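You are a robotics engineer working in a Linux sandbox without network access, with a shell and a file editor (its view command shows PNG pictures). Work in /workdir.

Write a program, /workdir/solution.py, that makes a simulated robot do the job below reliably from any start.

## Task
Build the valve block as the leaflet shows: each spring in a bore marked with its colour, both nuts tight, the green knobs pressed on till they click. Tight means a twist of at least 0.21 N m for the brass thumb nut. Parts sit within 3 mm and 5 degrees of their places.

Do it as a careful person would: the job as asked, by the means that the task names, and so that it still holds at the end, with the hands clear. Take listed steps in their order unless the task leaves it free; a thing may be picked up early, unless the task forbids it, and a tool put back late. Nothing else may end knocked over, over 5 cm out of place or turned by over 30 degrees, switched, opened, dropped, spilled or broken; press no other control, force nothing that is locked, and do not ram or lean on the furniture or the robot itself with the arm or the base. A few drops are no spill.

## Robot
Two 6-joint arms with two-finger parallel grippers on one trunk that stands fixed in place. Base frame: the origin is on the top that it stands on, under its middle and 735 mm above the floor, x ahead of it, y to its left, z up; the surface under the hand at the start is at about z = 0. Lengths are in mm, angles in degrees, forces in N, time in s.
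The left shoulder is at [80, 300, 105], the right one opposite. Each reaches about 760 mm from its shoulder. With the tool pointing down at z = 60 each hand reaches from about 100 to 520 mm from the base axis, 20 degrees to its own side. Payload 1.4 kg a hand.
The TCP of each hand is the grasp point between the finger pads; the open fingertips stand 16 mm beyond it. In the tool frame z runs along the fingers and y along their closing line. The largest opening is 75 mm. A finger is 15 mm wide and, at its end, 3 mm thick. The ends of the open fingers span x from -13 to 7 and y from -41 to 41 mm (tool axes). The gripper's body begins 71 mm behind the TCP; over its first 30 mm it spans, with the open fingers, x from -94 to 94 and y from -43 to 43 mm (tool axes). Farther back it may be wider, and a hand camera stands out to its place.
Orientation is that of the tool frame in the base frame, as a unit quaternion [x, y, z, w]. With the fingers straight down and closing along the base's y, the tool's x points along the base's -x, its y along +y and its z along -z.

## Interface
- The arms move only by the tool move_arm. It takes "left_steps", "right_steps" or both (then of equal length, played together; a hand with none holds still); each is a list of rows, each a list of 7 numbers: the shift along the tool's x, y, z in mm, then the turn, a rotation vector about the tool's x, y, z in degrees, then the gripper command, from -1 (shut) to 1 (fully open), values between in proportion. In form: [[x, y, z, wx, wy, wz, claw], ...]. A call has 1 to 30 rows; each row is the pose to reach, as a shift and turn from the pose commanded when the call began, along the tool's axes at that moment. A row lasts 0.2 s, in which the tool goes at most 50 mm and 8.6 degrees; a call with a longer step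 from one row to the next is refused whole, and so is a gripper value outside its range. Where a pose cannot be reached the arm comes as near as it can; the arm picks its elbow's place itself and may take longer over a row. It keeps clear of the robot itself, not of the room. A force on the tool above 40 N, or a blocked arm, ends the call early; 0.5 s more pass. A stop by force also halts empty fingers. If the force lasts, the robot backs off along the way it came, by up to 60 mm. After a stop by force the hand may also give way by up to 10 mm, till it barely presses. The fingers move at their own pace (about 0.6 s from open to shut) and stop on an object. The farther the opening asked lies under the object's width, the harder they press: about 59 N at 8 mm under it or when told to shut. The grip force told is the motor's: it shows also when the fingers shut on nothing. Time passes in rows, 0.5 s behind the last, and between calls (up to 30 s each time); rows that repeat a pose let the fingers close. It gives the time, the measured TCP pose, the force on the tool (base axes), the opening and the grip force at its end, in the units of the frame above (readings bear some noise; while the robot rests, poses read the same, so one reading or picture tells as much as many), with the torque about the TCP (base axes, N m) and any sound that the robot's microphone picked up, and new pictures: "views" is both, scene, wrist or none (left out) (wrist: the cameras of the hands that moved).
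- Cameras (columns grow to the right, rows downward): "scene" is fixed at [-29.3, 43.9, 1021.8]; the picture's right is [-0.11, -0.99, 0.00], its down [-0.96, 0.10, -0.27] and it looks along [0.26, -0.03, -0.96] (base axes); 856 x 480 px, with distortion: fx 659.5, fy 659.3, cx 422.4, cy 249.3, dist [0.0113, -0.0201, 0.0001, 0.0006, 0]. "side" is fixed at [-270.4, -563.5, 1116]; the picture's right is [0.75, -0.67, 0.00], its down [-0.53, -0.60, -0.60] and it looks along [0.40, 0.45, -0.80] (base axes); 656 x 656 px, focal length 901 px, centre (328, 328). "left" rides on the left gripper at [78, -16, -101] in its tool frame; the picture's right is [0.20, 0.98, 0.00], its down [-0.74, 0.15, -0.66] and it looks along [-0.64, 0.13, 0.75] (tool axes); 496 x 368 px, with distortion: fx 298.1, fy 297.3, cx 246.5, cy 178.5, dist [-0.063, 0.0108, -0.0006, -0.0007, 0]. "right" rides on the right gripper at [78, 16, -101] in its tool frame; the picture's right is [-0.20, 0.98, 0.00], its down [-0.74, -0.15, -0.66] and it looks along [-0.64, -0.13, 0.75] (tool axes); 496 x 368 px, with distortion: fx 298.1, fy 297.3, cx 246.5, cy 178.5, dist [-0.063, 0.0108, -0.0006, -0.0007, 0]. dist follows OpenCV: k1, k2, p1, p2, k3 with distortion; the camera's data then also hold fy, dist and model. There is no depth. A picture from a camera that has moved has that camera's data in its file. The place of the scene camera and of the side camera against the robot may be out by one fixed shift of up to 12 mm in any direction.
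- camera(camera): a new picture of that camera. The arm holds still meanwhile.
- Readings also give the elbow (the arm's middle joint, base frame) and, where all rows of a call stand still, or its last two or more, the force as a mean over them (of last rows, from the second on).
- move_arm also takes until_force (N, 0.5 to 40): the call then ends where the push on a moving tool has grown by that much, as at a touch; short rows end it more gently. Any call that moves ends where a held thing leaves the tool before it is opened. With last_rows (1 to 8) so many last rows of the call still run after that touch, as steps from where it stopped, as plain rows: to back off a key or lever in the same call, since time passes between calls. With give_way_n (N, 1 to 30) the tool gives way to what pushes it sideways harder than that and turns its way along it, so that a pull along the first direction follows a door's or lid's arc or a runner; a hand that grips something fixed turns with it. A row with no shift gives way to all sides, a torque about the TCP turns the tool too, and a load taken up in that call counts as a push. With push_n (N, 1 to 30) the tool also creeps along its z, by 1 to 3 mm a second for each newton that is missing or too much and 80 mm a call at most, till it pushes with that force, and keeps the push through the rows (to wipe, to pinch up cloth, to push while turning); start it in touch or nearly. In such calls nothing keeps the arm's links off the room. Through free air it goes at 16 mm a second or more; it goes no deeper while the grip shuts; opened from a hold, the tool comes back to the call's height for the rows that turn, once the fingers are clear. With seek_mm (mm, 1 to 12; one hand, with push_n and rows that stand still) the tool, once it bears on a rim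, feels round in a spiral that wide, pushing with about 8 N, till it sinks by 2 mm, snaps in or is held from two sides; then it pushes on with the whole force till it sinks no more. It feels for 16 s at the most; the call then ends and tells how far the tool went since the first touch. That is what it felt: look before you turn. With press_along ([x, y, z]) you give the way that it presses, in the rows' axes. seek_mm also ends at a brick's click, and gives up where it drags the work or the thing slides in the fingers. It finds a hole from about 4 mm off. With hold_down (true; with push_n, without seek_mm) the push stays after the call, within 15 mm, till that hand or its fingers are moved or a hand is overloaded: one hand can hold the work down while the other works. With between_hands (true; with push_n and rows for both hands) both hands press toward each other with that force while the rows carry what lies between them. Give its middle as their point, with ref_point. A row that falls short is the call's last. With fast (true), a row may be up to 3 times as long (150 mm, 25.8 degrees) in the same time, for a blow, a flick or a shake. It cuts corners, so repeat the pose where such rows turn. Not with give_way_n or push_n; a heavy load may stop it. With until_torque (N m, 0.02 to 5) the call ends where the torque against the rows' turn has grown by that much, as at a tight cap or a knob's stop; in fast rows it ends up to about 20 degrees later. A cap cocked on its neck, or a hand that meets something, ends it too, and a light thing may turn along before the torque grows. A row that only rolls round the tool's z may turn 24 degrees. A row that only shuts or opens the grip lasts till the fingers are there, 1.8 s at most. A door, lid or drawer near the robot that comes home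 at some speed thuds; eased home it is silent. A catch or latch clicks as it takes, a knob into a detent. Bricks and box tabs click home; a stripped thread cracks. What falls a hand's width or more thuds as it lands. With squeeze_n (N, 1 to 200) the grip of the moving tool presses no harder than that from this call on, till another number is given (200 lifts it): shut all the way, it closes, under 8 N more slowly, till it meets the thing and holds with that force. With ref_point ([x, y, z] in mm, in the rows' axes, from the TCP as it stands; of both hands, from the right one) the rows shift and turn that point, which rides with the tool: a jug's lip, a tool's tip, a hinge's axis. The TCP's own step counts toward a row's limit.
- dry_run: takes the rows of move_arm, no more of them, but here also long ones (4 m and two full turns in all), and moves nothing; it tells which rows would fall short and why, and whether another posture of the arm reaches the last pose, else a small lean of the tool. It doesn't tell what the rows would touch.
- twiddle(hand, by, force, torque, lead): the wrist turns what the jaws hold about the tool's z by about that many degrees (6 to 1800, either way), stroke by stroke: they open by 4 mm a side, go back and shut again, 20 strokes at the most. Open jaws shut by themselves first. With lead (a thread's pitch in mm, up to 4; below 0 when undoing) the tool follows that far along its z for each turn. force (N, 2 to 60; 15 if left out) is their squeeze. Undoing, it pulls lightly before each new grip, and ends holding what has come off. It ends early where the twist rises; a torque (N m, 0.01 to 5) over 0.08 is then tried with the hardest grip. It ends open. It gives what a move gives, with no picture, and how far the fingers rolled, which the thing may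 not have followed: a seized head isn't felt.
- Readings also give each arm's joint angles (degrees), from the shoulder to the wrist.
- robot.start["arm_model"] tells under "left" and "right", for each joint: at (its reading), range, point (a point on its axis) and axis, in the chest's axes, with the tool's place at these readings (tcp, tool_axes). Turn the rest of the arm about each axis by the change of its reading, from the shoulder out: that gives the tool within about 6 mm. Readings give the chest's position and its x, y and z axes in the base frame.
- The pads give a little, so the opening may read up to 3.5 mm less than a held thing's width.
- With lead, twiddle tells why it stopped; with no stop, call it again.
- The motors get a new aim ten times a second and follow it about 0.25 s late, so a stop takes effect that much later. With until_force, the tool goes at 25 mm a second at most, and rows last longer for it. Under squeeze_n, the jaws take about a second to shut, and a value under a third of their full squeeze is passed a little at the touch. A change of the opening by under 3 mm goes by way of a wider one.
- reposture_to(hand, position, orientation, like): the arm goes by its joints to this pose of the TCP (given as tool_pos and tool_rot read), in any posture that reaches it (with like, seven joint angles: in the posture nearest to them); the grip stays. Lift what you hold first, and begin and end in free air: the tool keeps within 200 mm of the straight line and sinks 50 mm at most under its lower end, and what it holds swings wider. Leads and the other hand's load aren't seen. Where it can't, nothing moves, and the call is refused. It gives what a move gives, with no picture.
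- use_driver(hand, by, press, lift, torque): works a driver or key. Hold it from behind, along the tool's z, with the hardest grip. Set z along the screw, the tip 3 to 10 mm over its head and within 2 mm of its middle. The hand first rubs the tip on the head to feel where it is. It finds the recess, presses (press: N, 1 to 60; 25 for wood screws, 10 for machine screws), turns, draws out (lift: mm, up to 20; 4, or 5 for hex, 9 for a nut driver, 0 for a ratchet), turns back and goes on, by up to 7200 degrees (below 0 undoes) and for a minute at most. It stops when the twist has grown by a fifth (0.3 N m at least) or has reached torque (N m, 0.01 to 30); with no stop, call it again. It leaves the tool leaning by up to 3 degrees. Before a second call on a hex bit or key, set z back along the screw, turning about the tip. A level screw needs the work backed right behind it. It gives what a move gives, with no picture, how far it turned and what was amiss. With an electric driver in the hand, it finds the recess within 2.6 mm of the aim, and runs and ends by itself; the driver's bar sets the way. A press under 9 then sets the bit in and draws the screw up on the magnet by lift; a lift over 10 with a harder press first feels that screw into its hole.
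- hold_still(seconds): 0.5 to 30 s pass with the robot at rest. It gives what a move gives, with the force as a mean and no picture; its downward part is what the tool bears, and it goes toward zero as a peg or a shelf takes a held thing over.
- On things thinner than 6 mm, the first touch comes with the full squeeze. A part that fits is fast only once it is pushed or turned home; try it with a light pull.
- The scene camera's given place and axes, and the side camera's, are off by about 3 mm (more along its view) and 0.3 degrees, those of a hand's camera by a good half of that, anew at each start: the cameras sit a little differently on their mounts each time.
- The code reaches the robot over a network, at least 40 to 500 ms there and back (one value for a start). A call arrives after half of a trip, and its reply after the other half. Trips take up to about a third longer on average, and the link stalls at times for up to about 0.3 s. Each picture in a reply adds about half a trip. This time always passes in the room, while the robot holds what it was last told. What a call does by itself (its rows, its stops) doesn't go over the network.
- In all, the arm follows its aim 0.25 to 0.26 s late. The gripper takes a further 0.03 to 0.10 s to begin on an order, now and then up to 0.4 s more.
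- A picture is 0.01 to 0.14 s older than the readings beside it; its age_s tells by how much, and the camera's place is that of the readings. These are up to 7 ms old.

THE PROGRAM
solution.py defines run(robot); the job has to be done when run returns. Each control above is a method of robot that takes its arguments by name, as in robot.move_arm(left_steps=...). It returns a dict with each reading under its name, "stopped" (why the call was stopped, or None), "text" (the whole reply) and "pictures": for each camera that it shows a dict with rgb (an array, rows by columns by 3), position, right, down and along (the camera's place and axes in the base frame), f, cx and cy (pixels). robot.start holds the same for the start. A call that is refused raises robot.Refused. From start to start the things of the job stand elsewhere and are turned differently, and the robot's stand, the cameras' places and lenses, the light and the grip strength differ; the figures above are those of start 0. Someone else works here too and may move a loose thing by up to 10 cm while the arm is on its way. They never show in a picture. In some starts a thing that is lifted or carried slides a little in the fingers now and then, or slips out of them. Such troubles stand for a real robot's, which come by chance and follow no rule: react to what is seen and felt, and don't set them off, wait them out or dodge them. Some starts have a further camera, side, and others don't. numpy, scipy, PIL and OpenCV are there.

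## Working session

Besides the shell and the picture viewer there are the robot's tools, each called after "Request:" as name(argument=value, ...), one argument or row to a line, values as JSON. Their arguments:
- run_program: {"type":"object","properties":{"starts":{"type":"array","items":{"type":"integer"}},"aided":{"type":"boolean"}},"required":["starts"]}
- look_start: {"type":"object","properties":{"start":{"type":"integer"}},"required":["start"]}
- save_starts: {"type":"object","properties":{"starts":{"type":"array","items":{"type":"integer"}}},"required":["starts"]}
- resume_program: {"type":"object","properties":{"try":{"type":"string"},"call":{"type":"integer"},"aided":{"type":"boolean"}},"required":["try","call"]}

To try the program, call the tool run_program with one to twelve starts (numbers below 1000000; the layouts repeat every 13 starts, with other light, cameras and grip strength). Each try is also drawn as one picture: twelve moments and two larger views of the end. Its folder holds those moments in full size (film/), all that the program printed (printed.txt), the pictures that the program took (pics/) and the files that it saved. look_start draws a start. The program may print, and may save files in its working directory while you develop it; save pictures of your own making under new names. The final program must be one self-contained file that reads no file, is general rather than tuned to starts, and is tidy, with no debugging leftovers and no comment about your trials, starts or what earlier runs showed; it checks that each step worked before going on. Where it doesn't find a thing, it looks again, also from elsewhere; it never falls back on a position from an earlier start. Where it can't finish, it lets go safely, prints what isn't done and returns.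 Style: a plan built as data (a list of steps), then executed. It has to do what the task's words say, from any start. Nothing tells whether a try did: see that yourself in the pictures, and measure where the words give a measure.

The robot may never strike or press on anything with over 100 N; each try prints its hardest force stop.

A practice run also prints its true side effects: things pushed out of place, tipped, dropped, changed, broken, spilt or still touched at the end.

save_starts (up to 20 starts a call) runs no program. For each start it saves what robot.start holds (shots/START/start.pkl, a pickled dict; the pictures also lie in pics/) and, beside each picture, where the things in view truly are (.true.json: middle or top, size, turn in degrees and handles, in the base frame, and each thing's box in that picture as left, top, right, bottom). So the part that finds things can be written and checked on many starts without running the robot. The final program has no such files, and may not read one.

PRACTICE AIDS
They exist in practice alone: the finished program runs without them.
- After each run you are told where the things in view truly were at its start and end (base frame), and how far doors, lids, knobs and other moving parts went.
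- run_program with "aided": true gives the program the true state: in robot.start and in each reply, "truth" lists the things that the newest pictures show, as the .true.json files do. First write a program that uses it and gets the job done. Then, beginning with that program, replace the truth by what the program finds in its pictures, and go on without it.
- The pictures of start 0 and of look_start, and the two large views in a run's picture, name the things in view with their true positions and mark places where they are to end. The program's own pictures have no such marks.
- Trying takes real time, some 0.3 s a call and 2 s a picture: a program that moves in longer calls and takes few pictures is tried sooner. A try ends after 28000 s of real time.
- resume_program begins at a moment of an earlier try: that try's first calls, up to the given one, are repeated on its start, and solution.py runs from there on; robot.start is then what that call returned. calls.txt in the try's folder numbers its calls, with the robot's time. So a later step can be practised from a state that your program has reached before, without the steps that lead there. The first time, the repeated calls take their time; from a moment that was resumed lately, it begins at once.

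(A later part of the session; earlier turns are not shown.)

```bash
cd /workdir && cat src/i_* src/j_*
```

```text
# ---------------------------------------------------------------- the bench, and ways across it

BENCH = ((-130.0, -900.0), (720.0, 900.0))
STRANGER_HEIGHT = 55.0
ARM_PLATES = [solid(shift(*arm_base(hand)[:2], 2), 37, 102, 2) for hand in HANDS]


def disc(radius, cell):
    return cv2.getStructuringElement(cv2.MORPH_ELLIPSE, (2 * int(round(radius / cell)) + 1,) * 2)


def from_feet(point):
    return min(norm((point - arm_base(hand))[:2]) for hand in HANDS)


def distance_field(height, cell, levels=66):
    """For each cell and level above a height map, the distance from it."""
    layers = []
    for level in range(levels):
        layers.append(cv2.distanceTransform(((level + 0.5) * cell > height).astype(np.uint8), cv2.DIST_L2, 0).clip(0, 1e3) ** 2)
    field = [functools.reduce(np.minimum, (layers[low] + (level - low) ** 2 for low in range(level + 1))) for level in range(levels)]
    return (np.sqrt(np.dstack(field)) - 0.5) * np.float32(cell)


class Bench:
    """What is known to stand on the bench: the body, the parts, and a height map of everything else."""

    def __init__(self, arms):
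        self.arms, self.body, self.parts = arms, None, []
        self.grid = Grid(*BENCH, 5.0)
        self.bare = self.cork = self.height = self.field = None

    def usable_arms(self):
        return [arm for arm in self.arms.values() if arm.calibrated]

    def other(self, arm):
        return next(other for other in self.arms.values() if other is not arm)

    def loose(self, name=None):
        return [part for part in self.parts if part.seat is None and name in (None, part.kind.name)]

    def fitted(self, name=None, x=None):
        return [part for part in self.parts if part.seat is not None and name in (None, part.kind.name) and x in (None, part.seat[0, 3])]

    def assembly(self, eye, skip=None):
        """The outline of the body and of what shows of the parts in it."""
        outline = body_outline(self.body.colours, bool(self.fitted("gasket")))
        for part in self.fitted():
            name, x = part.kind.name, part.seat[0, 3]
            hidden = self.fitted("knob", x) if name == "spool" else self.fitted("cover") if name == "gasket" else False
            if part is not skip and not hidden and name in ("spool", "gasket", "cover", "knob"):
                outline.join(part.kind.crown(apply(inv(part.seat), eye)), part.seat)
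        return outline

    def map_surfaces(self, views):
        """Marks the bench's bare wood, and the cork of the racks and rests on it."""
        wood = (mosaic(views, self.grid, 0.0, "wood")[0] > 0.7).astype(np.uint8)
        _, labels, stats, _ = cv2.connectedComponentsWithStats(cv2.erode(wood, np.ones((3, 3))), connectivity=4)
        self.bare = (cv2.dilate((labels == 1 + stats[1:, 4].argmax()).astype(np.uint8), np.ones((7, 7))) & wood) > 0
        cork, count = mosaic(views, self.grid, 16.0, "cork")
        cork = cv2.morphologyEx((cork > 0.5 * count + 0.01).astype(np.uint8), cv2.MORPH_CLOSE, disc(10, self.grid.cell))
        self.cork = (cork > 0) & ~self.bare & (cv2.dilate(self.bare.astype(np.uint8), disc(55, self.grid.cell)) > 0)

    def share_round(self, surface, x, y, radius):
        """The share of a circle that lies on that surface."""
        return float(surface[self.grid.index((x, y, 0) + radius * ring(32))].mean())

    def chart(self):
        """Whatever is neither bare wood nor a known thing gets a height: racks are low, small strangers taller,
        and the large ones, leaflets among them, rise from their edge as steeply as a leaflet leans."""
        grid, cork = self.grid, self.cork.copy()
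        known = self.from_footprints() < 13
        strange = ~self.bare & ~known & (cv2.dilate(cork.astype(np.uint8), disc(10, grid.cell)) == 0)
        strange = ndimage.binary_opening(strange, np.ones((2, 2))).astype(np.uint8)
        _, labels, stats, _ = cv2.connectedComponentsWithStats(strange)
        depth = (cv2.distanceTransform(strange, cv2.DIST_L2, 5) - 0.5) * grid.cell
        slope = np.minimum(1.9 * depth + 3, np.where(grid.x[:, None] > 380, 290, 110))
        height = np.where(stats[labels, 4] * grid.cell ** 2 > 200 ** 2, slope, STRANGER_HEIGHT) * strange
        for plate in self.loose("gasket") + self.loose("cover"):
            along, across, _ = np.abs(apply(inv(plate.pose), grid.points(plate.pose[2, 3]))).transpose(2, 0, 1)
            cork &= (along > HALF_LENGTH + 5) | (across > HALF_WIDTH + 5)
            cork &= (along > 58) | (across > 52) | (plate.kind.name == "cover")
        rack = cv2.morphologyEx(cork.astype(np.uint8), cv2.MORPH_OPEN, disc(25, grid.cell))
        cork = cork * np.where(cv2.dilate(rack, disc(15, grid.cell)), RACK_HEIGHT, REST_HEIGHT)
        self.height = np.maximum(height, cork)
        self.field = distance_field(self.height, grid.cell)

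    def from_footprints(self):
        """For each cell, how far it is from under the nearest known thing."""
        cells, nearest = self.grid.points(0.0).reshape(-1, 3), np.inf
        for s in MAST[:1] + ARM_PLATES + [s for thing in [self.body] + self.parts for s in thing.solids()]:
            level = solid(frame(rot_z(math.atan2(s[3], s[0])), s[9:12]), s[12], s[13], 50, s[15])
            nearest = np.minimum(nearest, distances(cells + s[11] * UP, [level, s]))
        return nearest.reshape(self.grid.shape)

    def free_places(self, part):
        """Level poses on bare wood with room all round a part, nearest to the body first."""
        free, skin = self.bare & (self.from_footprints() > 0), part.balls()[:, :3]
        room = cv2.distanceTransform(free.astype(np.uint8), cv2.DIST_L2, 5) * self.grid.cell
        spots = [spot for spot in self.grid.points(0.0)[::4, ::4][room[::4, ::4] > 40] if from_feet(spot) > 130]
        spots.sort(key=lambda spot: norm(spot - self.body.pose[:3, 3]))
        places = [frame(rot_z(yaw), spot) for spot in spots for yaw in ((0.0,) if part.kind.steps else np.arange(6) * math.pi / 6)]
        return [place for place in places if room[self.grid.index(apply(place, skin))].min() > 20]

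    def obstacles(self, arm, skip=(), alone=False):
        """Everything solid; with alone, of the other arm only its foot."""
        other = self.other(arm)
        things = [t for t in [self.body] + self.parts if t is not None and t not in skip and t is not arm.held]
        return np.array(MAST + ARM_PLATES + arm_solids(other.hand, other.q)[:1 if alone else None]
                        + [s for t in things for s in t.solids()])

    def from_strangers(self, points):
        if self.field is None:
            return points[:, 2] - 80.0
        cells = np.c_[points[:, :2] - self.grid.low, points[:, 2] - self.grid.cell / 2] / self.grid.cell
        above = np.maximum(points[:, 2] - self.field.shape[2] * self.grid.cell, 0)
        return ndimage.map_coordinates(self.field, cells.T, order=1, mode="nearest") + above

    def room(self, arm, q, balls, obstacles):
        """How far the arm at q, with these balls for its hand and load, stays from everything but the bare bench."""
        F, links = arm.pose_at(q), link_balls(arm.hand, q)
        P = np.vstack([apply(F, balls[:, :3]), apply(arm.stand, links[:, :3])])
        radius = np.r_[balls[:, 3], links[:, 3]]
        if (P[:, 2] - radius).min() < 0.4:
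            return -1.0
        return float(min((np.minimum(distances(P, obstacles), self.from_strangers(P)) - radius).min(), self.own_room(arm, q, balls)))

    def own_room(self, arm, q, balls):
        """How far the hand stays from the robot, which goes by its readings, and from where it was stopped before."""
        read, other = q - arm.offset, self.other(arm)
        solids = own_solids(arm.hand, read) + foot_solids(other.hand, other.read)
        room = (distances(apply(forward(arm.hand, read), balls[:, :3]), solids) - balls[:, 3]).min()
        return min([room - 2] + [60 * norm(read - barred) - 4 for barred in arm.barred])

    def way(self, arm, goal, margin=18.0):
        """Joint angles along a free way to the posture goal, or None. It starts and ends straight up and down."""
        balls, obstacles = arm.balls(), self.obstacles(arm)

        def room(q):
            return min(self.room(arm, q, balls, obstacles), (apply(arm.pose_at(q), balls[:, :3])[:, 2] - balls[:, 3]).min() - 25)

        def climb(q):
            rungs, F = [q], arm.pose_at(q)
            while room(rungs[-1]) < margin and len(rungs) < 7:
                higher = arm.lifted(F, 15.0 * len(rungs))
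                if higher is None or room(higher) < room(rungs[-1]) - 3:
                    break
                rungs.append(higher)
            return rungs

        def free(a, b):
            return all(room(q) >= min(margin, *[end - 2 + 0.15 * norm(gap(arm.pose_at(q), F) * (1, 1, 1, 80, 80, 80)) for end, F in ends])
                       for q in arm.sweep(b, a, 0.5))

        def raised(q, by):
            tucked = np.r_[q[0], np.radians([-30, 20, 84]), q[4:]]
            q = q + by * np.radians([0, -10, -6, 0, 0, 0]) if by < 3 else tucked
            return np.clip(q, JOINT_LOW + arm.offset + 0.04, JOINT_HIGH + arm.offset - 0.04)

        up, down = climb(arm.q), climb(goal)
        a, b = up[-1], down[-1]
        ends = [(room(q), arm.pose_at(q)) for q in (a, b)]
        routes = [[], [raised((a + b) / 2, 1)], [raised(a, 1), raised(b, 1)], [raised(a, 2), raised(b, 2)],
                  [raised(a, 1), raised(a, 3), raised(b, 3), raised(b, 1)]]
        chance = np.random.default_rng(0)
        for k in range(200):
            pair = [raised(q + chance.normal(0, (0.25, 0.2, 0.2, 0.2, 0.3, 0.7)), chance.uniform(0, 3.5)) for q in (a, b)]
            routes.append([pair[:1], pair[1:], pair][k % 3])
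        for vias in routes:
            stops = [a] + vias + [b]
            if all(room(q) > margin for q in vias) and all(map(free, stops, stops[1:])):
                return up[1:] + [q for p, r in zip(stops, stops[1:]) for q in arm.sweep(r, p)] + down[::-1]
        return None

    def viewpoints(self, arm, target, ranges, pitches=(0, 15, 30), margin=25.0):
        """Free postures from which the hand's camera has a clear sight of target, a little ahead of the fingers."""
        balls, obstacles, found = arm.balls(), self.obstacles(arm), []
        eye = arm.mount[:3, 3]
        ray = unit(np.array([0.0, 0.0, 55.0]) - eye)
        for reach in ranges:
            for pitch in np.radians(pitches):
                for yaw in np.radians(np.arange(0, 360, 15)):
                    F = tool_down((0, 0, 0), yaw, pitch)
                    F[:3, 3] = target - apply(F, eye + reach * ray)
                    q = arm.solve(F, 0.05)
                    if q is not None and self.room(arm, q, balls, obstacles) > margin:
                        sight = target + np.outer(np.arange(45, reach, 12), unit(apply(F, eye) - target))
                        if distances(sight, obstacles).min() > 3:
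                            found.append(q)
        return found
# ---------------------------------------------------------------- looking round

# Postures of the left arm in degrees, without its first joint; the right arm's are their mirror images.
WIDE, OUTWARD, INWARD = (-2, 0, 82, -35, 105), (-8, 2, 84, 0, 0), (-20, 10, 84, 15, 105)
TUCKED, TUCKED_BACK = (-34, 26, 82, -36, 105), (-34, 26, 82, 36, -105)
SURE = 0.7
PARKED = (100, (-5, 8, 80, 0, 0))
ROUND = ([(turn, WIDE) for turn in (100, 70, 40, 10, -20, -45, -68)] + [(turn, OUTWARD) for turn in (-50, -15, 20, 55)]
         + [(turn, INWARD) for turn in (110, 55, 0, -55)] + [(turn, TUCKED) for turn in (-78, -45, -10, 30, 70, 115)]
         + [(turn, TUCKED_BACK) for turn in (15, 50, 85)])


def posture(arm, turn, rest):
    s = SIDE[arm.hand]
    return np.radians(np.array([turn, *rest]) * (s, 1, 1, 1, s, s)) + arm.offset


class Scout:
    """Finds the body and the parts with the hands' cameras, and calibrates the arms on them."""

    def __init__(self, bench):
        self.bench, self.arms = bench, bench.arms
        self.views, self.sightings, self.ruled_out = [], [], []

    def go(self, arm, goal, look=False):
        if goal is None:
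            raise Trouble("the %s arm cannot reach its goal" % arm.hand)
        other = self.bench.other(arm)
        if np.abs(other.q - posture(other, *PARKED))[:3].max() > 0.35:
            self.park(other)
        return arm.follow(self.bench.way(arm, goal), look=look)

    def park(self, arm):
        arm.follow(self.bench.way(arm, posture(arm, *PARKED)))

    def stand_back(self):
        """From the starting pose, up and round to the side."""
        for arm in self.arms.values():
            arm.opening = 2.0
            arm.follow(arm.sweep(np.r_[arm.q[0], posture(arm, *PARKED)[1:]]) + arm.sweep(posture(arm, *PARKED), np.r_[arm.q[0], posture(arm, *PARKED)[1:]]))

    def look_round(self, turned=0.0):
        """Each hand in turn passes high over its half of the bench."""
        self.views = []
        for arm in self.arms.values():
            arm.opening = 2.0
            self.views += [arm.follow(arm.sweep(posture(arm, turn + turned, rest)), look=True) for turn, rest in ROUND]
            arm.follow(arm.sweep(posture(arm, *PARKED)))

    def survey(self):
        self.stand_back()
        for turned in (0.0, 12.0, 6.0):
            self.look_round(turned)
            if sum(map(self.note_body, self.views)):
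                break
        else:
            raise Trouble("the valve body is nowhere to be seen")
        self.adjust()
        self.take_stock()
        for arm in self.arms.values():
            self.study_body(arm)
            self.adjust()
        self.take_stock()

    def survey_again(self, turned):
        for arm in self.arms.values():
            self.park(arm)
        self.look_round(turned)
        self.take_stock()

    def note_body(self, view):
        """Searches a picture for the body, without help from earlier ones."""
        found = search_body(view)
        if found:
            fit, colours = found
            if self.bench.body is None:
                self.bench.body = Body(frame(rot_z(yaw_of(fit.pose)), (*fit.pose[:2, 3], BODY_HEIGHT)), colours)
            if fit.pose[:3, 0] @ self.bench.body.pose[:3, 0] < 0:
                fit.pose = fit.pose @ frame(rot_z(math.pi))
            self.sightings.append(Sighting(view, self.bench.body, fit))
            view.arm.calibrated = True
        return bool(found)

    def trusted_views(self):
        return [view for view in self.views if view.arm.calibrated]

    def adjust(self):
        """Calibrates, fits the body anew in every picture that shows enough of it, and calibrates again."""
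        body = self.bench.body
        calibrate(self.arms, self.sightings)
        views = self.trusted_views()
        self.sightings = [s for s in self.sightings if s.thing is not body]
        for view in views:
            replace_view(view)
            fit = fit_outline(view, body_outline(body.colours), body.pose, (8, 8, 8, 0.03, 0.03, 0.03))
            if fit.count > 50 and fit.share > 0.6:
                self.sightings.append(Sighting(view, body, fit))
        calibrate(self.arms, self.sightings)
        for view in self.views:
            replace_view(view)

    def take_stock(self):
        """Lists the loose parts anew and charts the bench."""
        bench, views = self.bench, self.trusted_views()
        bench.map_surfaces(views)
        bench.parts = bench.fitted()
        for kind in KINDS.values():
            bench.parts += self.find_round(kind, views) if kind.steps else self.find_plate(kind, views)
        bench.chart()

    def find_round(self, kind, views):
        bench, found = self.bench, []
        for rest in kind.rests:
            for score, x, y in search(views, Grid(*BENCH, 2.0), rest + kind.height, kind.look, kind.radius):
                borne = bench.share_round(bench.cork if rest else bench.bare, x, y, kind.radius + 10) > 0.3
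                apart = distances(np.array([(x, y, 25.0)]), bench.body.solids())[0] > kind.radius - 3
                apart &= all(norm(other.pose[:2, 3] - (x, y)) > 21 for other in found)
                if score > 0.35 and borne and apart and bench.share_round(bench.bare, x, y, 110) > 0.15:
                    doubts = (rest != kind.rests[0]) + sum(p.kind is kind and norm(p.pose[:2, 3] - (x, y)) < 10 for p in self.ruled_out)
                    found.append(Part(kind, shift(x, y, rest), score * 0.4 ** doubts))
        return found

    def likely_places(self, kind, views, grid, known):
        """Where the pictures agree on a small patch of a kind's tint, on the bench or on what stands there; best first."""
        bench, places = self.bench, []
        cells = bench.grid.index(grid.points(0.0))
        wood, cork = (cv2.dilate(surface.astype(np.uint8), disc(20, bench.grid.cell))[cells] > 0 for surface in (bench.bare, bench.cork))
        for rest in (0.0, 10.0, RACK_HEIGHT, 30.0, BODY_HEIGHT + 2, BODY_HEIGHT + 14):
            total, count = mosaic(views, grid, rest + kind.radius, *kind.tint)
            near, far = (cv2.GaussianBlur(total / (count + 0.5), (0, 0), size * kind.radius / grid.cell) for size in (0.6, 2.5))
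            share, some = np.zeros(grid.shape, np.float32), np.nonzero(near - far > 0.1)
            apart = distances(grid.points(rest + kind.radius)[some], known)
            borne = (wood[some] & (rest <= 10)) | (cork[some] & (rest <= RACK_HEIGHT)) | (apart < kind.radius + 8)
            share[some] = (near - far)[some] * borne * (apart > 0.6 * kind.radius)
            places += [(score, np.array([x, y, rest + kind.radius])) for score, x, y in peaks(share, grid, 20.0, 0.1)]
        places = [place for _, place in sorted(places, key=lambda p: -p[0])]
        return [place for k, place in enumerate(places) if all(norm((place - better)[:2]) > 18 for better in places[:k])]

    def spot(self, kind, views, grid, most, again=None):
        """Parts of a kind in any attitude, other than those known for sure; again is one to find anew."""
        sure = [part for part in self.bench.parts if part is not again and part.score > SURE]
        known, found = MAST + ARM_PLATES + [s for thing in [self.bench.body] + sure for s in thing.solids()], []
        places = [apply(again.pose, (0, 0, kind.steps[0][0] / 2))] if again else []
        for place in (places + self.likely_places(kind, views, grid, known))[:most]:
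            near = sorted((v for v in views if v.sees(v.project(place))), key=lambda v: norm(v.pose[:3, 3] - place))[:5]
            part = fit_round(kind, near, place, [again.pose] if again else []) if near else None
            print("  spot", kind.name, place, round(part.score, 2), part.middle, part.pose[:3, 2]) if part and part.score > 0.5 else None  #dev
            if part and part.score > 0.55 and distances(part.middle[None], known)[0] > 2:
                found.append(part)
        return [part for k, part in enumerate(found) if all(norm(part.middle - other.middle) > 12 for other in found[:k])]

    def rule_out(self, part):
        self.ruled_out.append(part)

    def find_plate(self, kind, views):
        if self.bench.fitted(kind.name):
            return []
        grid = Grid(*BENCH, 4.0)
        total, count = mosaic(views, grid, 16.0, kind.look)
        cells = grid.points(25.0)
        likely = cv2.dilate(self.bench.bare.astype(np.uint8), disc(45, self.bench.grid.cell))[self.bench.grid.index(cells)]
        total[distances(cells.reshape(-1, 3), self.bench.body.solids()).reshape(grid.shape) < 5] = 0
        for _, x, y, yaw in search_plate(total / (count + 1e-3), grid, likely):
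            place = np.array([x, y, 10.0])
            near = sorted((v for v in views if v.sees(v.project(place))), key=lambda v: norm(v.pose[:3, 3] - place))[:6]
            fit = fit_plate(kind, near, frame(rot_z(yaw), place)) if near else None
            if fit and fit.share > 0.45:
                return [Part(kind, fit.pose)]
        return []

    def close_looks(self, target, count=2):
        """Pictures of a place from nearby, from sides as far apart as can be had."""
        arms = sorted(self.bench.usable_arms(), key=lambda arm: norm(arm_base(arm.hand) - target))
        for arm, reach in itertools.product(arms, (220, 300)):
            arm.opening = 2.0
            choice = self.bench.viewpoints(arm, target, (reach,), (0, 15, 30))
            if choice:
                eyes = np.array([(arm.pose_at(q) @ arm.mount)[:3, 3] for q in choice])
                chosen = [int(np.argmax(np.linalg.norm(eyes - eyes.mean(0), axis=1)))]
                while len(chosen) < count:
                    chosen.append(int(np.argmax(np.linalg.norm(eyes[:, None] - eyes[chosen], axis=2).min(1))))
                return [self.go(arm, choice[k], look=True) for k in chosen]
        raise Trouble("no hand can look at that place")

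    def examine(self, plate):
        """Finds how a plate lies from close by."""
        fit = fit_plate(plate.kind, self.close_looks(plate.middle), plate.pose)
        print("  examine", plate.kind.name, round(fit.share, 2), fit.pose[:3, 3], np.degrees([yaw_of(fit.pose), *np.arcsin(fit.pose[2, :2])]))  #dev
        if fit.share < 0.45 or norm((fit.pose - plate.pose)[:2, 3]) > 15:
            raise Trouble("the %s is not where it was" % plate.kind.name)
        plate.pose = fit.pose

    def study_body(self, arm, count=6):
        """Close looks at the body from postures as unlike each other as can be had."""
        target = self.bench.body.pose[:3, 3]
        for ranges in ((210,), (300,), (400,), (480,)):
            choice = self.bench.viewpoints(arm, target, ranges, (0, 15, 30), 40.0)
            if len(choice) >= 3:
                break
        chosen = []
        while choice and len(chosen) < count:
            apart = [min([norm((q - p) * (2, 2, 2, 2, 2, 1)) for p in chosen] or [abs(q[5])]) for q in choice]
            chosen.append(choice.pop(int(np.argmax(apart))))
        for q in sorted(chosen, key=lambda q: -q[5] * SIDE[arm.hand]):
            self.views.append(self.go(arm, q, look=True))
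            self.note_body(self.views[-1])
```

```bash
cd /workdir && cat src/k_* src/m_*
```

```text
# ---------------------------------------------------------------- choosing how to hold a part

PINCH = np.array([-0.5, 0.0, 12.0])
TIP_CORNERS = np.array([(6.0, 0.0, 16.0), (-7.0, 0.0, 16.0)])
PITCHES = np.radians([0, 8, -8, 16, 25, -16, -25, 35, 45])
YAWS = np.radians(np.arange(-180, 180, 10))
NUT_GAPE, NUT_HOLD = 37.0, 16.0

Pick = collections.namedtuple("Pick", "merit arm grip pose gape")
NO_PICK = Pick(0.0, None, None, None, None)


def grip_of(tips, pitch, along=0.0, roll=0.0):
    """An upright part's pose in the tool frame, with the fingertips so far above its foot and the camera looking
    along its x."""
    R = rot_y(-pitch) @ DOWN
    height = tips + ((PINCH - TIP_CORNERS) @ R[2]).max() - 12 * abs(math.sin(roll))
    R = rot_x(roll) @ R
    return inv(frame(R, (along, 0, height) - R @ PINCH))


def roll_of(grip):
    return math.asin(grip[1, 2])


def grips_for(part, rolls=(0.0,)):
    """Ways to hold a part, each with how well it is liked; the best liked first."""
    kind = part.kind
    tips = max(kind.tips, 0.7 - part.pose[2, 3])
    spots = {"cover": [(along, up) for along in (0, 15, -15) for up in (0, 3)],
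             "gasket": [(along, 0) for along in (0, 15, -15, 35, -35, 55, -55)]}.get(kind.name, [(0, 0)])
    grips = [((1 - 0.6 * abs(pitch)) * (1 - abs(along) / 120 - up / 10) * (1 - abs(roll)), grip_of(tips + up, pitch, along, roll))
             for pitch in PITCHES for along, up in spots for roll in rolls]
    return sorted(grips, key=lambda grip: -grip[0])


def turns_of(kind, pose):
    """The poses that look the same."""
    return [pose @ frame(rot_z(a)) for a in (YAWS if kind.steps else (0.0, math.pi))]


def rise_over(kind):
    """How far above its grip the hand waits and looks."""
    return max(kind.height - kind.tips + 14.0, 24.0)


class Planner:
    """Weighs arms, grips and turns against the joints' limits and the room on the bench."""

    def __init__(self, bench):
        self.bench = bench

    def stances(self, arm, part, grip, poses, rises, width):
        """How good it is to hold a part at each of these poses, coming straight down: 0 where it can't be done."""
        obstacles = near_solids(self.bench.obstacles(arm, [part], alone=True), poses[0][:3, 3], 500)
        balls, merits = hand_balls(arm.hand, width), np.zeros(len(poses))
        for k, pose in enumerate(poses):
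            postures = [arm.solve(shift(z=rise) @ pose @ inv(grip), 0.04) for rise in rises]
            if all(q is not None for q in postures):
                room = min(self.bench.room(arm, q, balls, obstacles) for q in postures)
                ease = min(joint_margin(q - arm.offset) for q in postures)
                plain = 1 - 0.04 * abs(postures[0][5]) - 0.06 * abs(postures[0][4])
                merits[k] = (room > 1.5) * min(room / 9, 1.0) * min(0.5 + ease / 0.3, 1.0) * plain
        return merits

    def best_pick(self, arm, part, grip):
        poses, rise, best = turns_of(part.kind, part.pose), rise_over(part.kind), NO_PICK
        for spare, liking in ((18.0, 1.0), (9.0, 0.5)):
            if best.merit < 0.5 * liking:
                gape = min(part.kind.width + spare, FULL_OPENING)
                merits = liking * self.stances(arm, part, grip, poses, (0, rise / 2, rise), gape)
                if merits.max() > best.merit:
                    best = Pick(merits.max(), arm, grip, poses[merits.argmax()], gape)
        return best

    def best_seat(self, arm, part, grip, x):
        """The merit of fitting a part so held at x, and its best turn there, in the body's frame."""
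        kind, seats = part.kind, turns_of(part.kind, shift(x))
        merits = self.stances(arm, part, grip, [self.bench.body.pose @ seat for seat in seats],
                              np.linspace(kind.release + 6, kind.mouth + 14, 3), kind.width + 8)
        if kind.steps:
            merits *= 0.5 + 0.5 * np.abs(np.sin(YAWS))
        return merits.max(), seats[merits.argmax()]

    def direct(self, part, x):
        """The best way to pick a part up for fitting it at x without changing the grip."""
        best = NO_PICK
        for (liking, grip), arm in itertools.product(grips_for(part), self.bench.usable_arms()):
            if liking > best.merit:
                pick = self.best_pick(arm, part, grip)
                if pick.merit * liking > best.merit:
                    merit = pick.merit * liking * self.best_seat(arm, part, grip, x)[0]
                    best = pick._replace(merit=merit) if merit > best.merit else best
        return best

    def free_place(self, arm, part, grip, x=None):
        """Where a part so held can be set down on bare wood; with x, so that it can be fitted there afterwards."""
        tilt = frame(rot_x(-roll_of(grip)))
        tilt[2, 3] = -apply(tilt, part.balls()[:, :3])[:, 2].min()
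        for place in self.bench.free_places(part):
            poses = [pose @ tilt for pose in turns_of(part.kind, place)]
            merits = self.stances(arm, part, grip, poses, (4, 20, 35), part.kind.width + 12)
            if merits.max() > 0.4 and (x is None or self.direct(Part(part.kind, place), x).merit > 0.25):
                return poses[merits.argmax()]
        return None

    def relay(self, part, x):
        """How to pick a part up, and where to set it down, so that it can be fitted at x afterwards."""
        roll = 0.0 if part.kind.steps else math.asin(part.pose[2, 1])
        rolls = (0.0,) if abs(roll) < 0.08 else (0.0, roll / 2, -roll / 2, roll, -roll)
        picks = [(liking, self.best_pick(arm, part, grip)) for liking, grip in grips_for(part, rolls) for arm in self.bench.usable_arms()]
        for _, pick in sorted((p for p in picks if p[1].merit > 0), key=lambda p: -p[0] * p[1].merit)[:4]:
            place = self.free_place(pick.arm, part, pick.grip, x)
            if place is not None:
                return pick, place
        return None

    def slide(self, part):
        """The shift that takes a part from a cramped place farthest into the open without its meeting anything."""
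        arm, skin = self.bench.usable_arms()[0], apply(part.pose, part.balls()[:, :3])
        obstacles = self.bench.obstacles(arm, [part], alone=True)
        skin[:, 2] = np.maximum(skin[:, 2], 3.0)

        def room(way):
            return float(np.minimum(distances(skin + way, obstacles), self.bench.from_strangers(skin + way)).min())

        ways = [far * way for far in (30, 50) for way in ring(24)
                if all(room(step * way) > min(room(0.0), 5) - 1 for step in range(5, far + 10, 5))]
        return max(ways, key=lambda way: min(room(way) + 10, from_feet(part.middle + way) - 85), default=None)

    def touch(self, part, way):
        """The arm and the tool's pose with the most room to rest shut fingertips on a part and to take it that way."""
        best, top = (-3.0, None, None), part.middle * (1, 1, 0) + apply(part.pose, part.balls()[:, :3])[:, 2].max() * UP
        for arm in self.bench.usable_arms():
            obstacles, balls = near_solids(self.bench.obstacles(arm, [part], alone=True), top, 500), hand_balls(arm.hand, 0.0)
            for pitch, roll, yaw in itertools.product(np.radians([0, -16, 16, -32, 32]), np.radians([0, 22, -22]), YAWS):
                R = tool_down(top, yaw, pitch)[:3, :3] @ rot_x(roll)
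                corner = np.average(TIP_CORNERS, 0, np.exp(-TIP_CORNERS @ R[2]))
                tool = frame(R, top - R @ corner)
                postures = [arm.solve(shift(*by) @ tool, 0.04) for by in (-2 * UP, way, way / 5 + 14 * UP)]
                if all(q is not None for q in postures):
                    room = min(self.bench.room(arm, q, balls, obstacles) for q in postures)
                    merit = min(room, 14) - 3 * (abs(pitch) + abs(roll))
                    best = (merit, arm, tool) if merit > best[0] else best
        return best[1:]

    def swing(self, nut):
        """The arm and grip that turn a nut farthest in one stroke, and the headings of that stroke, clockwise."""
        best, axis = (0.0, None, None, None), self.bench.body.pose @ shift(nut.seat[0, 3], 0, NUT_HOLD)
        for pitch, arm in itertools.product(PITCHES[:5], self.bench.usable_arms()):
            grip = grip_of(nut.kind.tips, pitch)
            free = self.stances(arm, nut, grip, turns_of(nut.kind, axis), (-1, 22), NUT_GAPE) > 0
            runs, count = ndimage.label(np.tile(free, 2))
            for run in (np.flatnonzero(runs == k + 1) for k in range(count)):
                if len(run) > 4 and len(run) * (1 - 1.5 * abs(pitch)) > best[0]:
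                    ends = YAWS[0] + (YAWS[1] - YAWS[0]) * run[[-1, 0]] + (-0.04, 0.04)
                    best = (len(run) * (1 - 1.5 * abs(pitch)), arm, grip, np.linspace(*ends, int(1.4 * len(run))))
        if not best[0]:
            raise Trouble("no hand can turn the nut")
        return best[1:]
# ---------------------------------------------------------------- the job

Step = collections.namedtuple("Step", "action kind x")
ATTEMPTS = 6


def make_plan(colours):
    """The leaflet's order; x is the place along the body."""
    return ([Step("put in", "liner", x) for x in BORES]
            + [Step("put in", colour + " spring", x) for x, colour in zip(BORES, colours)]
            + [Step("put in", "spool", x) for x in BORES]
            + [Step("lay on", "gasket", 0.0), Step("lay on", "cover", 0.0)]
            + [Step("screw on", "nut", x) for x in STUDS]
            + [Step("press on", "knob", x) for x in BORES])


class Job:
    """Carries the plan out, and tries a step again, after a new look at the bench, where it didn't work."""

    def __init__(self, robot):
        self.robot = robot
        self.bench = Bench({hand: Arm(robot, hand) for hand in HANDS})
        self.scout = Scout(self.bench)
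        self.handler = Handler(self.scout)
        self.planner = self.handler.planner
        self.actions = {"put in": self.assemble, "lay on": self.assemble, "press on": self.assemble, "screw on": self.screw_on}
        self.to_do = []

    def execute(self, plan):
        self.to_do = list(plan)
        while self.to_do:
            self.attempt(self.to_do[0])
            self.to_do.pop(0)
            save_state(self)  #dev

    def attempt(self, step):
        look_again = False
        for attempt in range(ATTEMPTS):
            try:
                if attempt:
                    self.free_hands(step.x)
                if look_again:
                    self.scout.survey_again(7.0 * (attempt % 3))
                    report(self)  #dev
                print(step, "call", self.robot.n, "t", self.bench.arms["left"].reply["time"], self.bench.arms["right"].reply["time"])  #dev
                return self.actions[step.action](KINDS[step.kind], step.x)
            except (Trouble, self.robot.Refused) as trouble:
                print("%s the %s: %s" % (step.action, step.kind, trouble))
                look_again = not isinstance(trouble, Blocked)
                note("TROUBLE call %d %s %s: %s" % (self.robot.n, step.kind, step.x, trouble))  #dev
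        raise Trouble("could not %s the %s" % (step.action, step.kind))

    def assemble(self, kind, x):
        view = None
        if not self.bench.fitted(kind.name, x):
            view = self.handler.fit_in(self.fetch(kind, x), x)
        self.confirm(self.bench.fitted(kind.name, x)[0], view)

    def screw_on(self, kind, x):
        self.assemble(kind, x)
        nut = self.bench.fitted(kind.name, x)[0]
        if self.measure(nut, self.handler.tighten(nut)) > 2.5:
            raise Trouble("the nut binds before it is down")

    def fetch(self, kind, x):
        """Picks up the handiest part of a kind; gives the arm that holds it."""
        needed = sum(step.kind == kind.name for step in self.to_do)
        parts = sorted(self.bench.loose(kind.name), key=lambda part: -part.score)[:needed]
        if not parts:
            raise Trouble("no %s is to be seen" % kind.name)
        if not kind.steps:
            self.uncover(parts[0])
        picks = [(self.planner.direct(part, x), part) for part in parts]
        pick, part = max(picks, key=lambda p: (p[0].merit + 0.05) * p[1].score ** 2)
        if pick.merit < 0.05:
            self.move_aside(part, x)
            pick = self.planner.direct(part, x)
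            if not pick.merit:
                raise Trouble("no hand can bring the %s to its place" % kind.name)
        self.handler.pick_up(part, pick)
        pick.arm.heard = ""
        return pick.arm

    def uncover(self, plate):
        """Looks closely at a plate, and takes the other plate off it if that lies on top."""
        self.scout.examine(plate)
        for other in self.bench.loose("cover"):
            if other is not plate and distances(apply(other.pose, other.balls()[:, :3]), plate.solids()).min() < 15:
                self.scout.examine(other)
                if other.lies_on(plate):
                    self.move_aside(other, 0.0)
                    self.scout.examine(plate)

    def move_aside(self, part, x):
        relay = self.planner.relay(part, x)
        if relay is None:
            return self.handler.drag(part)
        pick, place = relay
        note("relay %s %s -> %s" % (part.kind.name, part.pose[:3, 3], place[:3, 3]))  #dev
        self.handler.pick_up(part, pick)
        self.handler.set_down(pick.arm, place)
        if not part.kind.steps:
            self.scout.examine(part)

    def measure(self, part, view):
        """How far a fitted part stands proud of its seat, by that picture or else by new ones."""
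        if part.kind.name.endswith("spring"):
            view = view or self.scout.close_looks(self.bench.body.pose[:3, 3])[0]
            return 38.0 if self.handler.sticks_out(part, view) else 0.0
        height = view and self.handler.height_of(part, [view])
        if height is None or height > 2.5:
            height = self.handler.height_of(part, self.scout.close_looks(apply(part.pose, (0, 0, part.kind.height))))
        if height is None:
            part.seat = None
            raise Trouble("the %s is not in its place" % part.kind.name)
        return height

    def confirm(self, part, view):
        height = self.measure(part, view)
        if height > 2.5 and part.kind.name != "nut":
            note("press %s %.1f" % (part.kind.name, height))  #dev
            if self.measure(part, self.handler.press(part, height)) > 2.5:
                raise Trouble("the %s does not go all the way down" % part.kind.name)

    def free_hands(self, x=None):
        """Sets down what a hand still holds."""
        for arm in self.bench.arms.values():
            if arm.held:
                place = self.planner.free_place(arm, arm.held, arm.grip, x)
                place = self.planner.free_place(arm, arm.held, arm.grip) if place is None else place
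                if place is None:
                    raise Trouble("there is no place to set the %s down" % arm.held.kind.name)
                self.handler.set_down(arm, place)
            elif arm.opening < arm.width - 3:
                arm.open(arm.width + 8)

    def stand_clear(self):
        for act in [self.free_hands] + [functools.partial(self.scout.park, arm) for arm in self.bench.arms.values()]:
            try:
                act()
            except (Trouble, self.robot.Refused) as trouble:
                print("While standing clear:", trouble)


def run(robot):
    robot = Logged(robot)  #dev
    job = Job(robot)
    try:
        job.scout.survey()
        report(job)  #dev
        job.to_do = make_plan(job.bench.body.colours); save_state(job)  #dev
        job.execute(make_plan(job.bench.body.colours))
        print("The valve block is built.")
    except (Trouble, robot.Refused) as trouble:
        left = ", ".join("%s the %s" % (step.action, step.kind) for step in job.to_do) or "the whole job"
        print("Stopped: %s. Not done: %s." % (trouble, left))
    job.stand_clear()
    summary(job)  #dev
```

```bash
cd /workdir && cat src/l_*
```

```text
# ---------------------------------------------------------------- picking, fitting and checking

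PECKS = [(0, 0, 0), (0, 0, 0), (1.2, 0, 0), (-1.2, 0, 0), (0, 1.0, 0.006), (0, -1.0, -0.006), (0, 0, 0.01), (0, 0, -0.01),
         (2.3, 0, 0), (-2.3, 0, 0), (1.2, 1.2, -0.006), (-1.2, -1.2, 0.006), (1.2, -1.2, 0), (-1.2, 1.2, 0), (3.4, 0, 0), (-3.4, 0, 0)]
SLIDES = [(0, 0, 0), (0, 4, 0), (0, 8, 0), (4, 2, 0), (-4, 2, 0), (0, 2, 0.12), (0, 2, -0.12)]
CLICK_PUSHES = (2.0, 4.0, 6.0, 9.0, 13.0, 18.0)
DRAG_PUSH = 3.5
TIGHT, NUT_DOWN = 0.42, 14.0


class Handler:
    """Does the handwork, each move checked by the hand's camera and by how far the soft arm got."""

    def __init__(self, scout):
        self.scout, self.bench, self.planner = scout, scout.bench, Planner(scout.bench)

    # ------------------------------------------------------------ seeing

    def sight(self, part, views, within=12.0):
        """The pose of a part that stands close to where it was, or None."""
        kind, at = part.kind, part.pose[:2, 3]
        if kind.steps:
            hits = search(views, Grid(at - within - 28, at + within + 28, 1.0), part.pose[2, 3] + kind.height, kind.look, kind.radius)
            starts = [part.pose] + [frame(part.pose[:3, :3], (x, y, part.pose[2, 3])) for _, x, y in hits if norm((x, y) - at) < within]
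            spread = (5, 5, 0.6, 0.005, 0.005, 0.001)
        else:
            starts = [part.pose @ shift(x, y) for x in (0, -5, 5) for y in (0, -5, 5)]
            spread = (6, 6, 1, 0.01, 0.01, 0.05)
        fit = max((fit_outline(views, kind.outline, start, spread, (7, 4, 2.5, 2)) for start in starts), key=lambda f: f.count)
        print("  sight", kind.name, round(fit.share, 2), fit.count, gap(part.pose, fit.pose)[:3], np.degrees(gap(part.pose, fit.pose)[3:]))  #dev
        return fit.pose if fit.share > 0.45 and fit.count >= 18 else None

    def locate(self, part, within=12.0):
        """Finds a part's pose from close by."""
        pose = self.sight(part, self.scout.close_looks(part.middle), within)
        if pose is None:
            self.scout.rule_out(part)
            raise Trouble("the %s is not where it was" % part.kind.name)
        part.pose = pose

    def check_grip(self, arm, view, loose=1.0):
        """Corrects where the held part lies in the fingers, also if it has slid or swung in them."""
        kind, tool = arm.held.kind, arm.pose
        view = view.masked(gripper_mask(view, arm.mount, arm.width, 0, 0.0 if kind.steps else -45.0))
        R = np.kron(np.eye(2), tool[:3, :3])

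        def fit(grip, spread):
            return fit_outline(view, kind.whole, tool @ grip, R * np.square(spread) @ R.T, (6, 4, 2.5, 2))

        best = fit(arm.grip, np.multiply((1.0, 0.25, 0.6, 0.003, 0.008, 0.002), loose))
        slid = max((fit(shift(x, 0, z) @ frame(rot_y(swing)) @ arm.grip, (3, 0.3 * loose, 3, 0.003 * loose, 0.06, 0.002 * loose))
                    for x, z, swing in SLIDES), key=lambda f: f.count)
        d, e = gap(arm.grip, inv(tool) @ best.pose), gap(arm.grip, inv(tool) @ slid.pose)  #dev
        print("  grip", round(best.share, 2), best.count, d[:3], np.degrees(d[3:]), "w", arm.width, "| slid", round(slid.share, 2), slid.count, e[:3], round(np.degrees(e[4]), 1))  #dev
        if slid.count > 1.25 * best.count + 4:
            best = slid
        if best.share > 0.4:
            arm.grip = inv(tool) @ best.pose

    def body_in(self, views, skip=None):
        """The body's pose as these pictures have it."""
        body = self.bench.body
        fit = fit_outline(views, lambda eye: self.bench.assembly(eye, skip), body.pose, (1.2, 1.2, 0.8, 0.004, 0.004, 0.005), (5, 3.5, 2.5, 2))
        d = gap(body.pose, fit.pose)  #dev
        print("  body", round(fit.share, 2), fit.count, d[:3], np.degrees(d[3:]))  #dev
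        return fit.pose if fit.count > 30 and fit.share > 0.45 else body.pose

    def height_of(self, part, views):
        """How far above its seat a part shows, or None if it doesn't show there."""
        kind, seat = part.kind, self.body_in(views, part) @ part.seat
        fit = max((fit_outline(views, kind.crown, seat @ shift(z=z), (0.4, 0.4, 3, 0.004, 0.004, 0.003), (4, 2.5, 2))
                   for z in np.arange(0, kind.mouth - kind.home + 1, 3)), key=lambda f: f.count - 0.1 * abs(f.pose[2, 3] - seat[2, 3]))
        print("  height", kind.name, round(fit.share, 2), fit.count, (inv(seat) @ fit.pose)[:3, 3])  #dev
        return (inv(seat) @ fit.pose)[2, 3] if fit.share > 0.4 and fit.count >= 12 else None

    def sticks_out(self, spring, view):
        """Whether a spring's colour shows in the mouth of its liner."""
        mouth = self.body_in(view) @ shift(spring.seat[0, 3], 0, LINER_TOP + 2)
        uv = view.project(apply(mouth, np.vstack([ring(8) * r for r in (1.5, 3.0, 4.5)])))
        share = float((sample(view.channel(spring.kind.name.split()[0] + "ness"), uv) > 0.15).mean())
        print("  sticks out", share)  #dev
        return share > 0.4

    def foot(self, arm, seat):
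        """Where the held part's foot is from a seat."""
        return (inv(seat) @ arm.pose @ arm.grip)[:3, 3]

    # ------------------------------------------------------------ picking and setting down

    def pick_up(self, part, pick):
        arm, grip, kind = pick.arm, pick.grip, part.kind
        rise = shift(z=rise_over(kind))

        def hover():
            arm.opening = pick.gape
            return self.scout.go(arm, arm.solve(rise @ part.pose @ inv(grip)), look=True)

        print("  pick", kind.name, arm.hand, "merit %.2f score %.2f" % (pick.merit, part.score), part.pose[:3, 3], "tilt %.0f yaw %.0f gape %.0f" % (np.degrees(tilt_of(grip)), np.degrees(yaw_of(pick.pose)), pick.gape), "call", arm.robot.n)  #dev
        part.pose = pick.pose
        pose = self.sight(part, [hover()])
        if pose is None:
            self.locate(part)
            hover()
        part.pose = pose = part.pose if pose is None else pose
        moved = norm((pose - pick.pose)[:2, 3])
        if moved > 4 and not self.planner.stances(arm, part, grip, [pose], (1.5, rise[2, 3]), pick.gape)[0]:
            raise Trouble("there is no room to grip the %s" % kind.name)
        tool = pose @ inv(grip)
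        arm.reach(rise @ tool, tool)
        arm.centre(tool, PINCH, within=1.0)
        arm.grasp(kind.squeeze)
        print("  width", arm.width, arm.reply[arm.hand + "_grasp_force"], gap(arm.pose, tool)[:3])  #dev
        if abs(arm.width - kind.width + 1) > 3.5:
            arm.open(pick.gape)
            raise Trouble("the fingers missed the %s" % kind.name)
        actual = inv(arm.pose) @ pose
        arm.held, arm.grip = part, frame(rot_y(gap(grip, actual)[4]) @ grip[:3, :3], actual[:3, 3] * (1, 0, 1))
        self.check_grip(arm, arm.rise(25, look=True), 1 + 20 * abs(roll_of(grip)))

    def let_go(self, arm, wider=8.0):
        arm.held.pose = arm.pose @ arm.grip
        arm.held = arm.grip = None
        arm.opening = min(arm.width + wider, FULL_OPENING)
        arm.follow([arm.q], rest=True)

    def set_down(self, arm, place):
        part = arm.held
        self.check_grip(arm, self.scout.go(arm, arm.solve(shift(z=20) @ place @ inv(arm.grip)), look=True))
        arm.reach(shift(z=6) @ place @ inv(arm.grip))
        arm.follow(arm.line(shift(z=-2) @ place @ inv(arm.grip), 2.5))
        self.let_go(arm, 12.0)
        part.pose = frame(rot_z(yaw_of(part.pose)), part.pose[:3, 3] * (1, 1, 0))
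        arm.rise(rise_over(part.kind))

    def drag(self, part):
        """Slides a part that no grip can get at into the open, under a light push of the shut fingertips."""
        self.locate(part)
        way = self.planner.slide(part)
        arm, tool = (None, None) if way is None else self.planner.touch(part, way)
        if arm is None:
            raise Trouble("no hand can get at the %s" % part.kind.name)
        note("drag %s %s by %s %s tool z %s call %d" % (part.kind.name, part.pose[:3, 3], way, arm.hand, tool[:3, 2], arm.robot.n))  #dev
        over, arm.opening = shift(*way / 5 + 14 * UP), 0.0
        view = self.scout.go(arm, arm.solve(over @ tool), look=True)
        pose = self.sight(part, [view])
        tool = tool if pose is None else shift(*(pose - part.pose)[:2, 3]) @ tool
        arm.reach(shift(z=4) @ tool, step=4.0)
        arm.follow(arm.line(tool, 2.0), push=DRAG_PUSH)
        print("  touch", gap(tool, arm.pose)[:3], arm.reply[arm.hand + "_ft_force"])  #dev
        arm.follow(arm.line(shift(*way) @ tool, 3.0), push=DRAG_PUSH)
        print("  dragged", gap(tool, arm.pose)[:3], arm.reply[arm.hand + "_ft_force"])  #dev
        part.pose = shift(*gap(tool, arm.pose)[:2]) @ (part.pose if pose is None else pose)
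        arm.rise(25)
        self.locate(part, 60.0)

    # ------------------------------------------------------------ fitting

    def fit_in(self, arm, x):
        """Brings the held part over its seat, feels it in, lets go, and gives the picture from above."""
        part, kind = arm.held, arm.held.kind
        merit, seat = self.planner.best_seat(arm, part, arm.grip, x)
        if not merit:
            raise Trouble("the %s cannot be fitted as it is held" % kind.name)
        aside = shift(y=0.0 if kind.steps else self.side_step(arm, seat))
        over = self.bench.body.pose @ seat @ aside @ shift(z=kind.mouth + 14) @ inv(arm.grip)
        view = self.scout.go(arm, arm.solve(over), look=True)
        self.check_grip(arm, view)
        seen = self.body_in(view) @ seat
        if not kind.steps:
            arm.reach(seen @ shift(z=kind.mouth + 12) @ inv(arm.grip), step=12.0)
        for k, (dx, dy, turn) in enumerate(PECKS):
            peck = frame(rot_z(0.0 if kind.steps else turn), (dx, dy, kind.mouth - 0.5))
            view = arm.reach(self.above(arm, seen @ peck)[0], step=5.0, look=k % 4 < 2)
            if view:
                self.check_grip(arm, view, 0.6)
                seen = self.body_in(view) @ seat if kind.steps else seen
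            if self.peck(arm, seen, peck):
                self.let_go(arm)
                part.seat = shift(x, 0, kind.home)
                part.pose = self.bench.body.pose @ part.seat
                return arm.rise(30, look=True)
            height = self.foot(arm, seen)[2]
            if k == 0 and kind.steps and abs(height - kind.mouth) < 4:
                ray = arm.grip[:3, 3] - arm.mount[:3, 3]
                arm.grip = shift(*ray * 0.7 * (kind.mouth - 0.4 - height) / (arm.pose[2, :3] @ ray)) @ arm.grip
            arm.rise(max(kind.mouth + 3 - height, 2))
        raise Trouble("the %s would not go in" % kind.name)

    def peck(self, arm, seat, aim):
        """Lowers the held part at aim; tells whether it went all the way to where it is let go."""
        kind = arm.held.kind
        start, dip = self.above(arm, seat @ aim)
        arm.centre(start, arm.grip[:3, 3], 0.0 if kind.steps else 100.0)
        path = [arm.q + share * dip for share in (0.5, 1.0, 1.3)]
        print("  over miss", gap(arm.pose @ arm.grip, start @ arm.grip)[:3], round(np.degrees(gap(arm.pose, start)[5]), 2))  #dev
        for depth in kind.depths:
            aim = frame(aim[:3, :3], (*aim[:2, 3], depth))
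            way = arm.line(seat @ aim @ inv(arm.grip), 2.5 if path else 4.0, arm.pose_at(path[-1]) if path else None)
            arm.follow(way and path + way)
            foot = self.foot(arm, seat)
            print("  peck", aim[:3, 3], foot, arm.reply[arm.hand + "_ft_force"])  #dev
            if foot[2] > depth + 4:
                return False
            path, aim[:2, 3] = [], foot[:2]
        return kind.name != "knob" or self.click(arm, seat @ aim)

    def click(self, arm, seat):
        """Presses the held knob down, harder and harder, till it is heard to snap on."""
        for push in CLICK_PUSHES:
            if "snap" in arm.heard or "click" in arm.heard:
                break
            arm.follow([arm.solve(seat @ shift(z=self.foot(arm, seat)[2] - 0.5) @ inv(arm.grip), 0.0)] * 3, push=push)
            print("  push", push, self.foot(arm, seat), arm.reply[arm.hand + "_ft_force"], arm.heard)  #dev
        arm.follow([arm.q] * 2, push=2.0)
        return "snap" in arm.heard or "click" in arm.heard

    def above(self, arm, pose):
        """A pose of the tool from which the shoulder alone lowers the held part to pose, and that turn."""
        q = arm.solve(pose @ inv(arm.grip), 0.0)
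        if q is None:
            raise Trouble("the %s arm cannot reach its goal" % arm.hand)
        dip = np.eye(6)[1] * -3.5 / jacobian(arm.hand, q)[2, 1]
        return arm.pose_at(q - dip), dip

    def side_step(self, arm, seat):
        """How far to one side a plate is held so that the camera sees the body past it."""
        pose = self.bench.body.pose @ seat
        obstacles, balls = self.bench.obstacles(arm, alone=True), arm.balls()
        for step in np.array([55, -55, 45, -45, 70, -70]) * np.sign(apply(inv(arm.grip), arm.mount[:3, 3])[1]):
            q = arm.solve(pose @ shift(0, step, arm.held.kind.mouth + 14) @ inv(arm.grip))
            if q is not None and self.bench.room(arm, q, balls, obstacles) > 8:
                return float(step)
        return 0.0

    def press(self, part, height):
        """Pushes a part that stands so far proud of its seat down with the fingertips; gives the picture from above."""
        kind = part.kind
        width = kind.width - 8 if kind.width > 15 else 0.0
        poses, choices = turns_of(kind, part.pose), []
        for pitch, arm in itertools.product(PITCHES[:3], self.bench.usable_arms()):
            grip = grip_of(kind.height, pitch)
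            merits = self.planner.stances(arm, part, grip, poses, (height + 3, height + 30), width)
            choices.append((merits.max() * (1 - 3 * abs(pitch)), arm, poses[merits.argmax()] @ inv(grip)))
        merit, arm, tool = max(choices, key=lambda choice: choice[0])
        if not merit:
            raise Trouble("no hand can press the %s down" % kind.name)
        arm.opening = width
        self.scout.go(arm, arm.solve(shift(z=height + 20) @ tool))
        arm.follow(arm.line(shift(z=max(height - 4, 0)) @ tool, 3.0))
        arm.follow(arm.line(shift(z=max(height - 12, 0)) @ tool, 3.0), push=3.0)
        return arm.rise(40, look=True)

    # ------------------------------------------------------------ screwing

    def tighten(self, nut):
        """Runs a nut down its stud, stroke by stroke, till it bears the twist asked for; gives the picture from above."""
        arm, grip, yaws = self.planner.swing(nut)
        axis = self.bench.body.pose @ shift(nut.seat[0, 3], 0, NUT_HOLD)

        def held(yaw, rise=0.0):
            return axis @ frame(rot_z(yaw), (0, 0, rise)) @ inv(grip)

        def turn(headings, **options):
            path = [arm.solve(held(yaw), 0.0) for yaw in headings]
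            arm.follow(None if any(q is None for q in path) else path, **options)

        def bears():
            for k in range(1, 14):
                turn([yaws[0] - 0.026 * k])
                strain, reckoned = arm.twist()
                print("   twist", k, round(strain, 2), reckoned, arm.heard) if strain > 0.2 else None  #dev
                if min(strain, reckoned) > TIGHT or strain > 1.5 * TIGHT:
                    return True
                if k > 1 and strain < 0.2:
                    return False
            return False

        print("  swing", arm.hand, round(np.degrees(tilt_of(grip))), np.degrees(yaws[[0, -1]]), "call", arm.robot.n)  #dev
        arm.opening = NUT_GAPE
        view = self.scout.go(arm, arm.solve(held(yaws[0], 22)), look=True)
        axis = self.body_in(view) @ shift(nut.seat[0, 3], 0, NUT_HOLD)
        arm.reach(held(yaws[0], 22), held(yaws[0]))
        for stroke in range(6 + int(10 * 2 * math.pi / (yaws[0] - yaws[-1]))):
            arm.grasp(200.0)
            gripped = abs(arm.width - nut.kind.width + 1) < 3.5
            tight = gripped and bears()
            turned = 1
            while gripped and not tight and turned < len(yaws) and (turned == 1 or arm.twist()[0] < 0.22):
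                turn(yaws[turned:turned + 8], push=2.0, squeeze_n=25.0)
                turned += 8
            arm.follow([arm.q], rest=True)
            arm.open(NUT_GAPE)
            if not gripped:
                raise Trouble("the fingers missed the nut")
            if tight:
                print("  tight after turns %.1f" % (stroke * (yaws[0] - yaws[-1]) / 6.283))  #dev
                nut.seat = shift(nut.seat[0, 3], 0, NUT_DOWN)
                nut.pose = self.bench.body.pose @ nut.seat
                return arm.rise(30, look=True)
            turn(yaws[:turned][::-1], rest=True)
        raise Trouble("the nut does not get tight")
```

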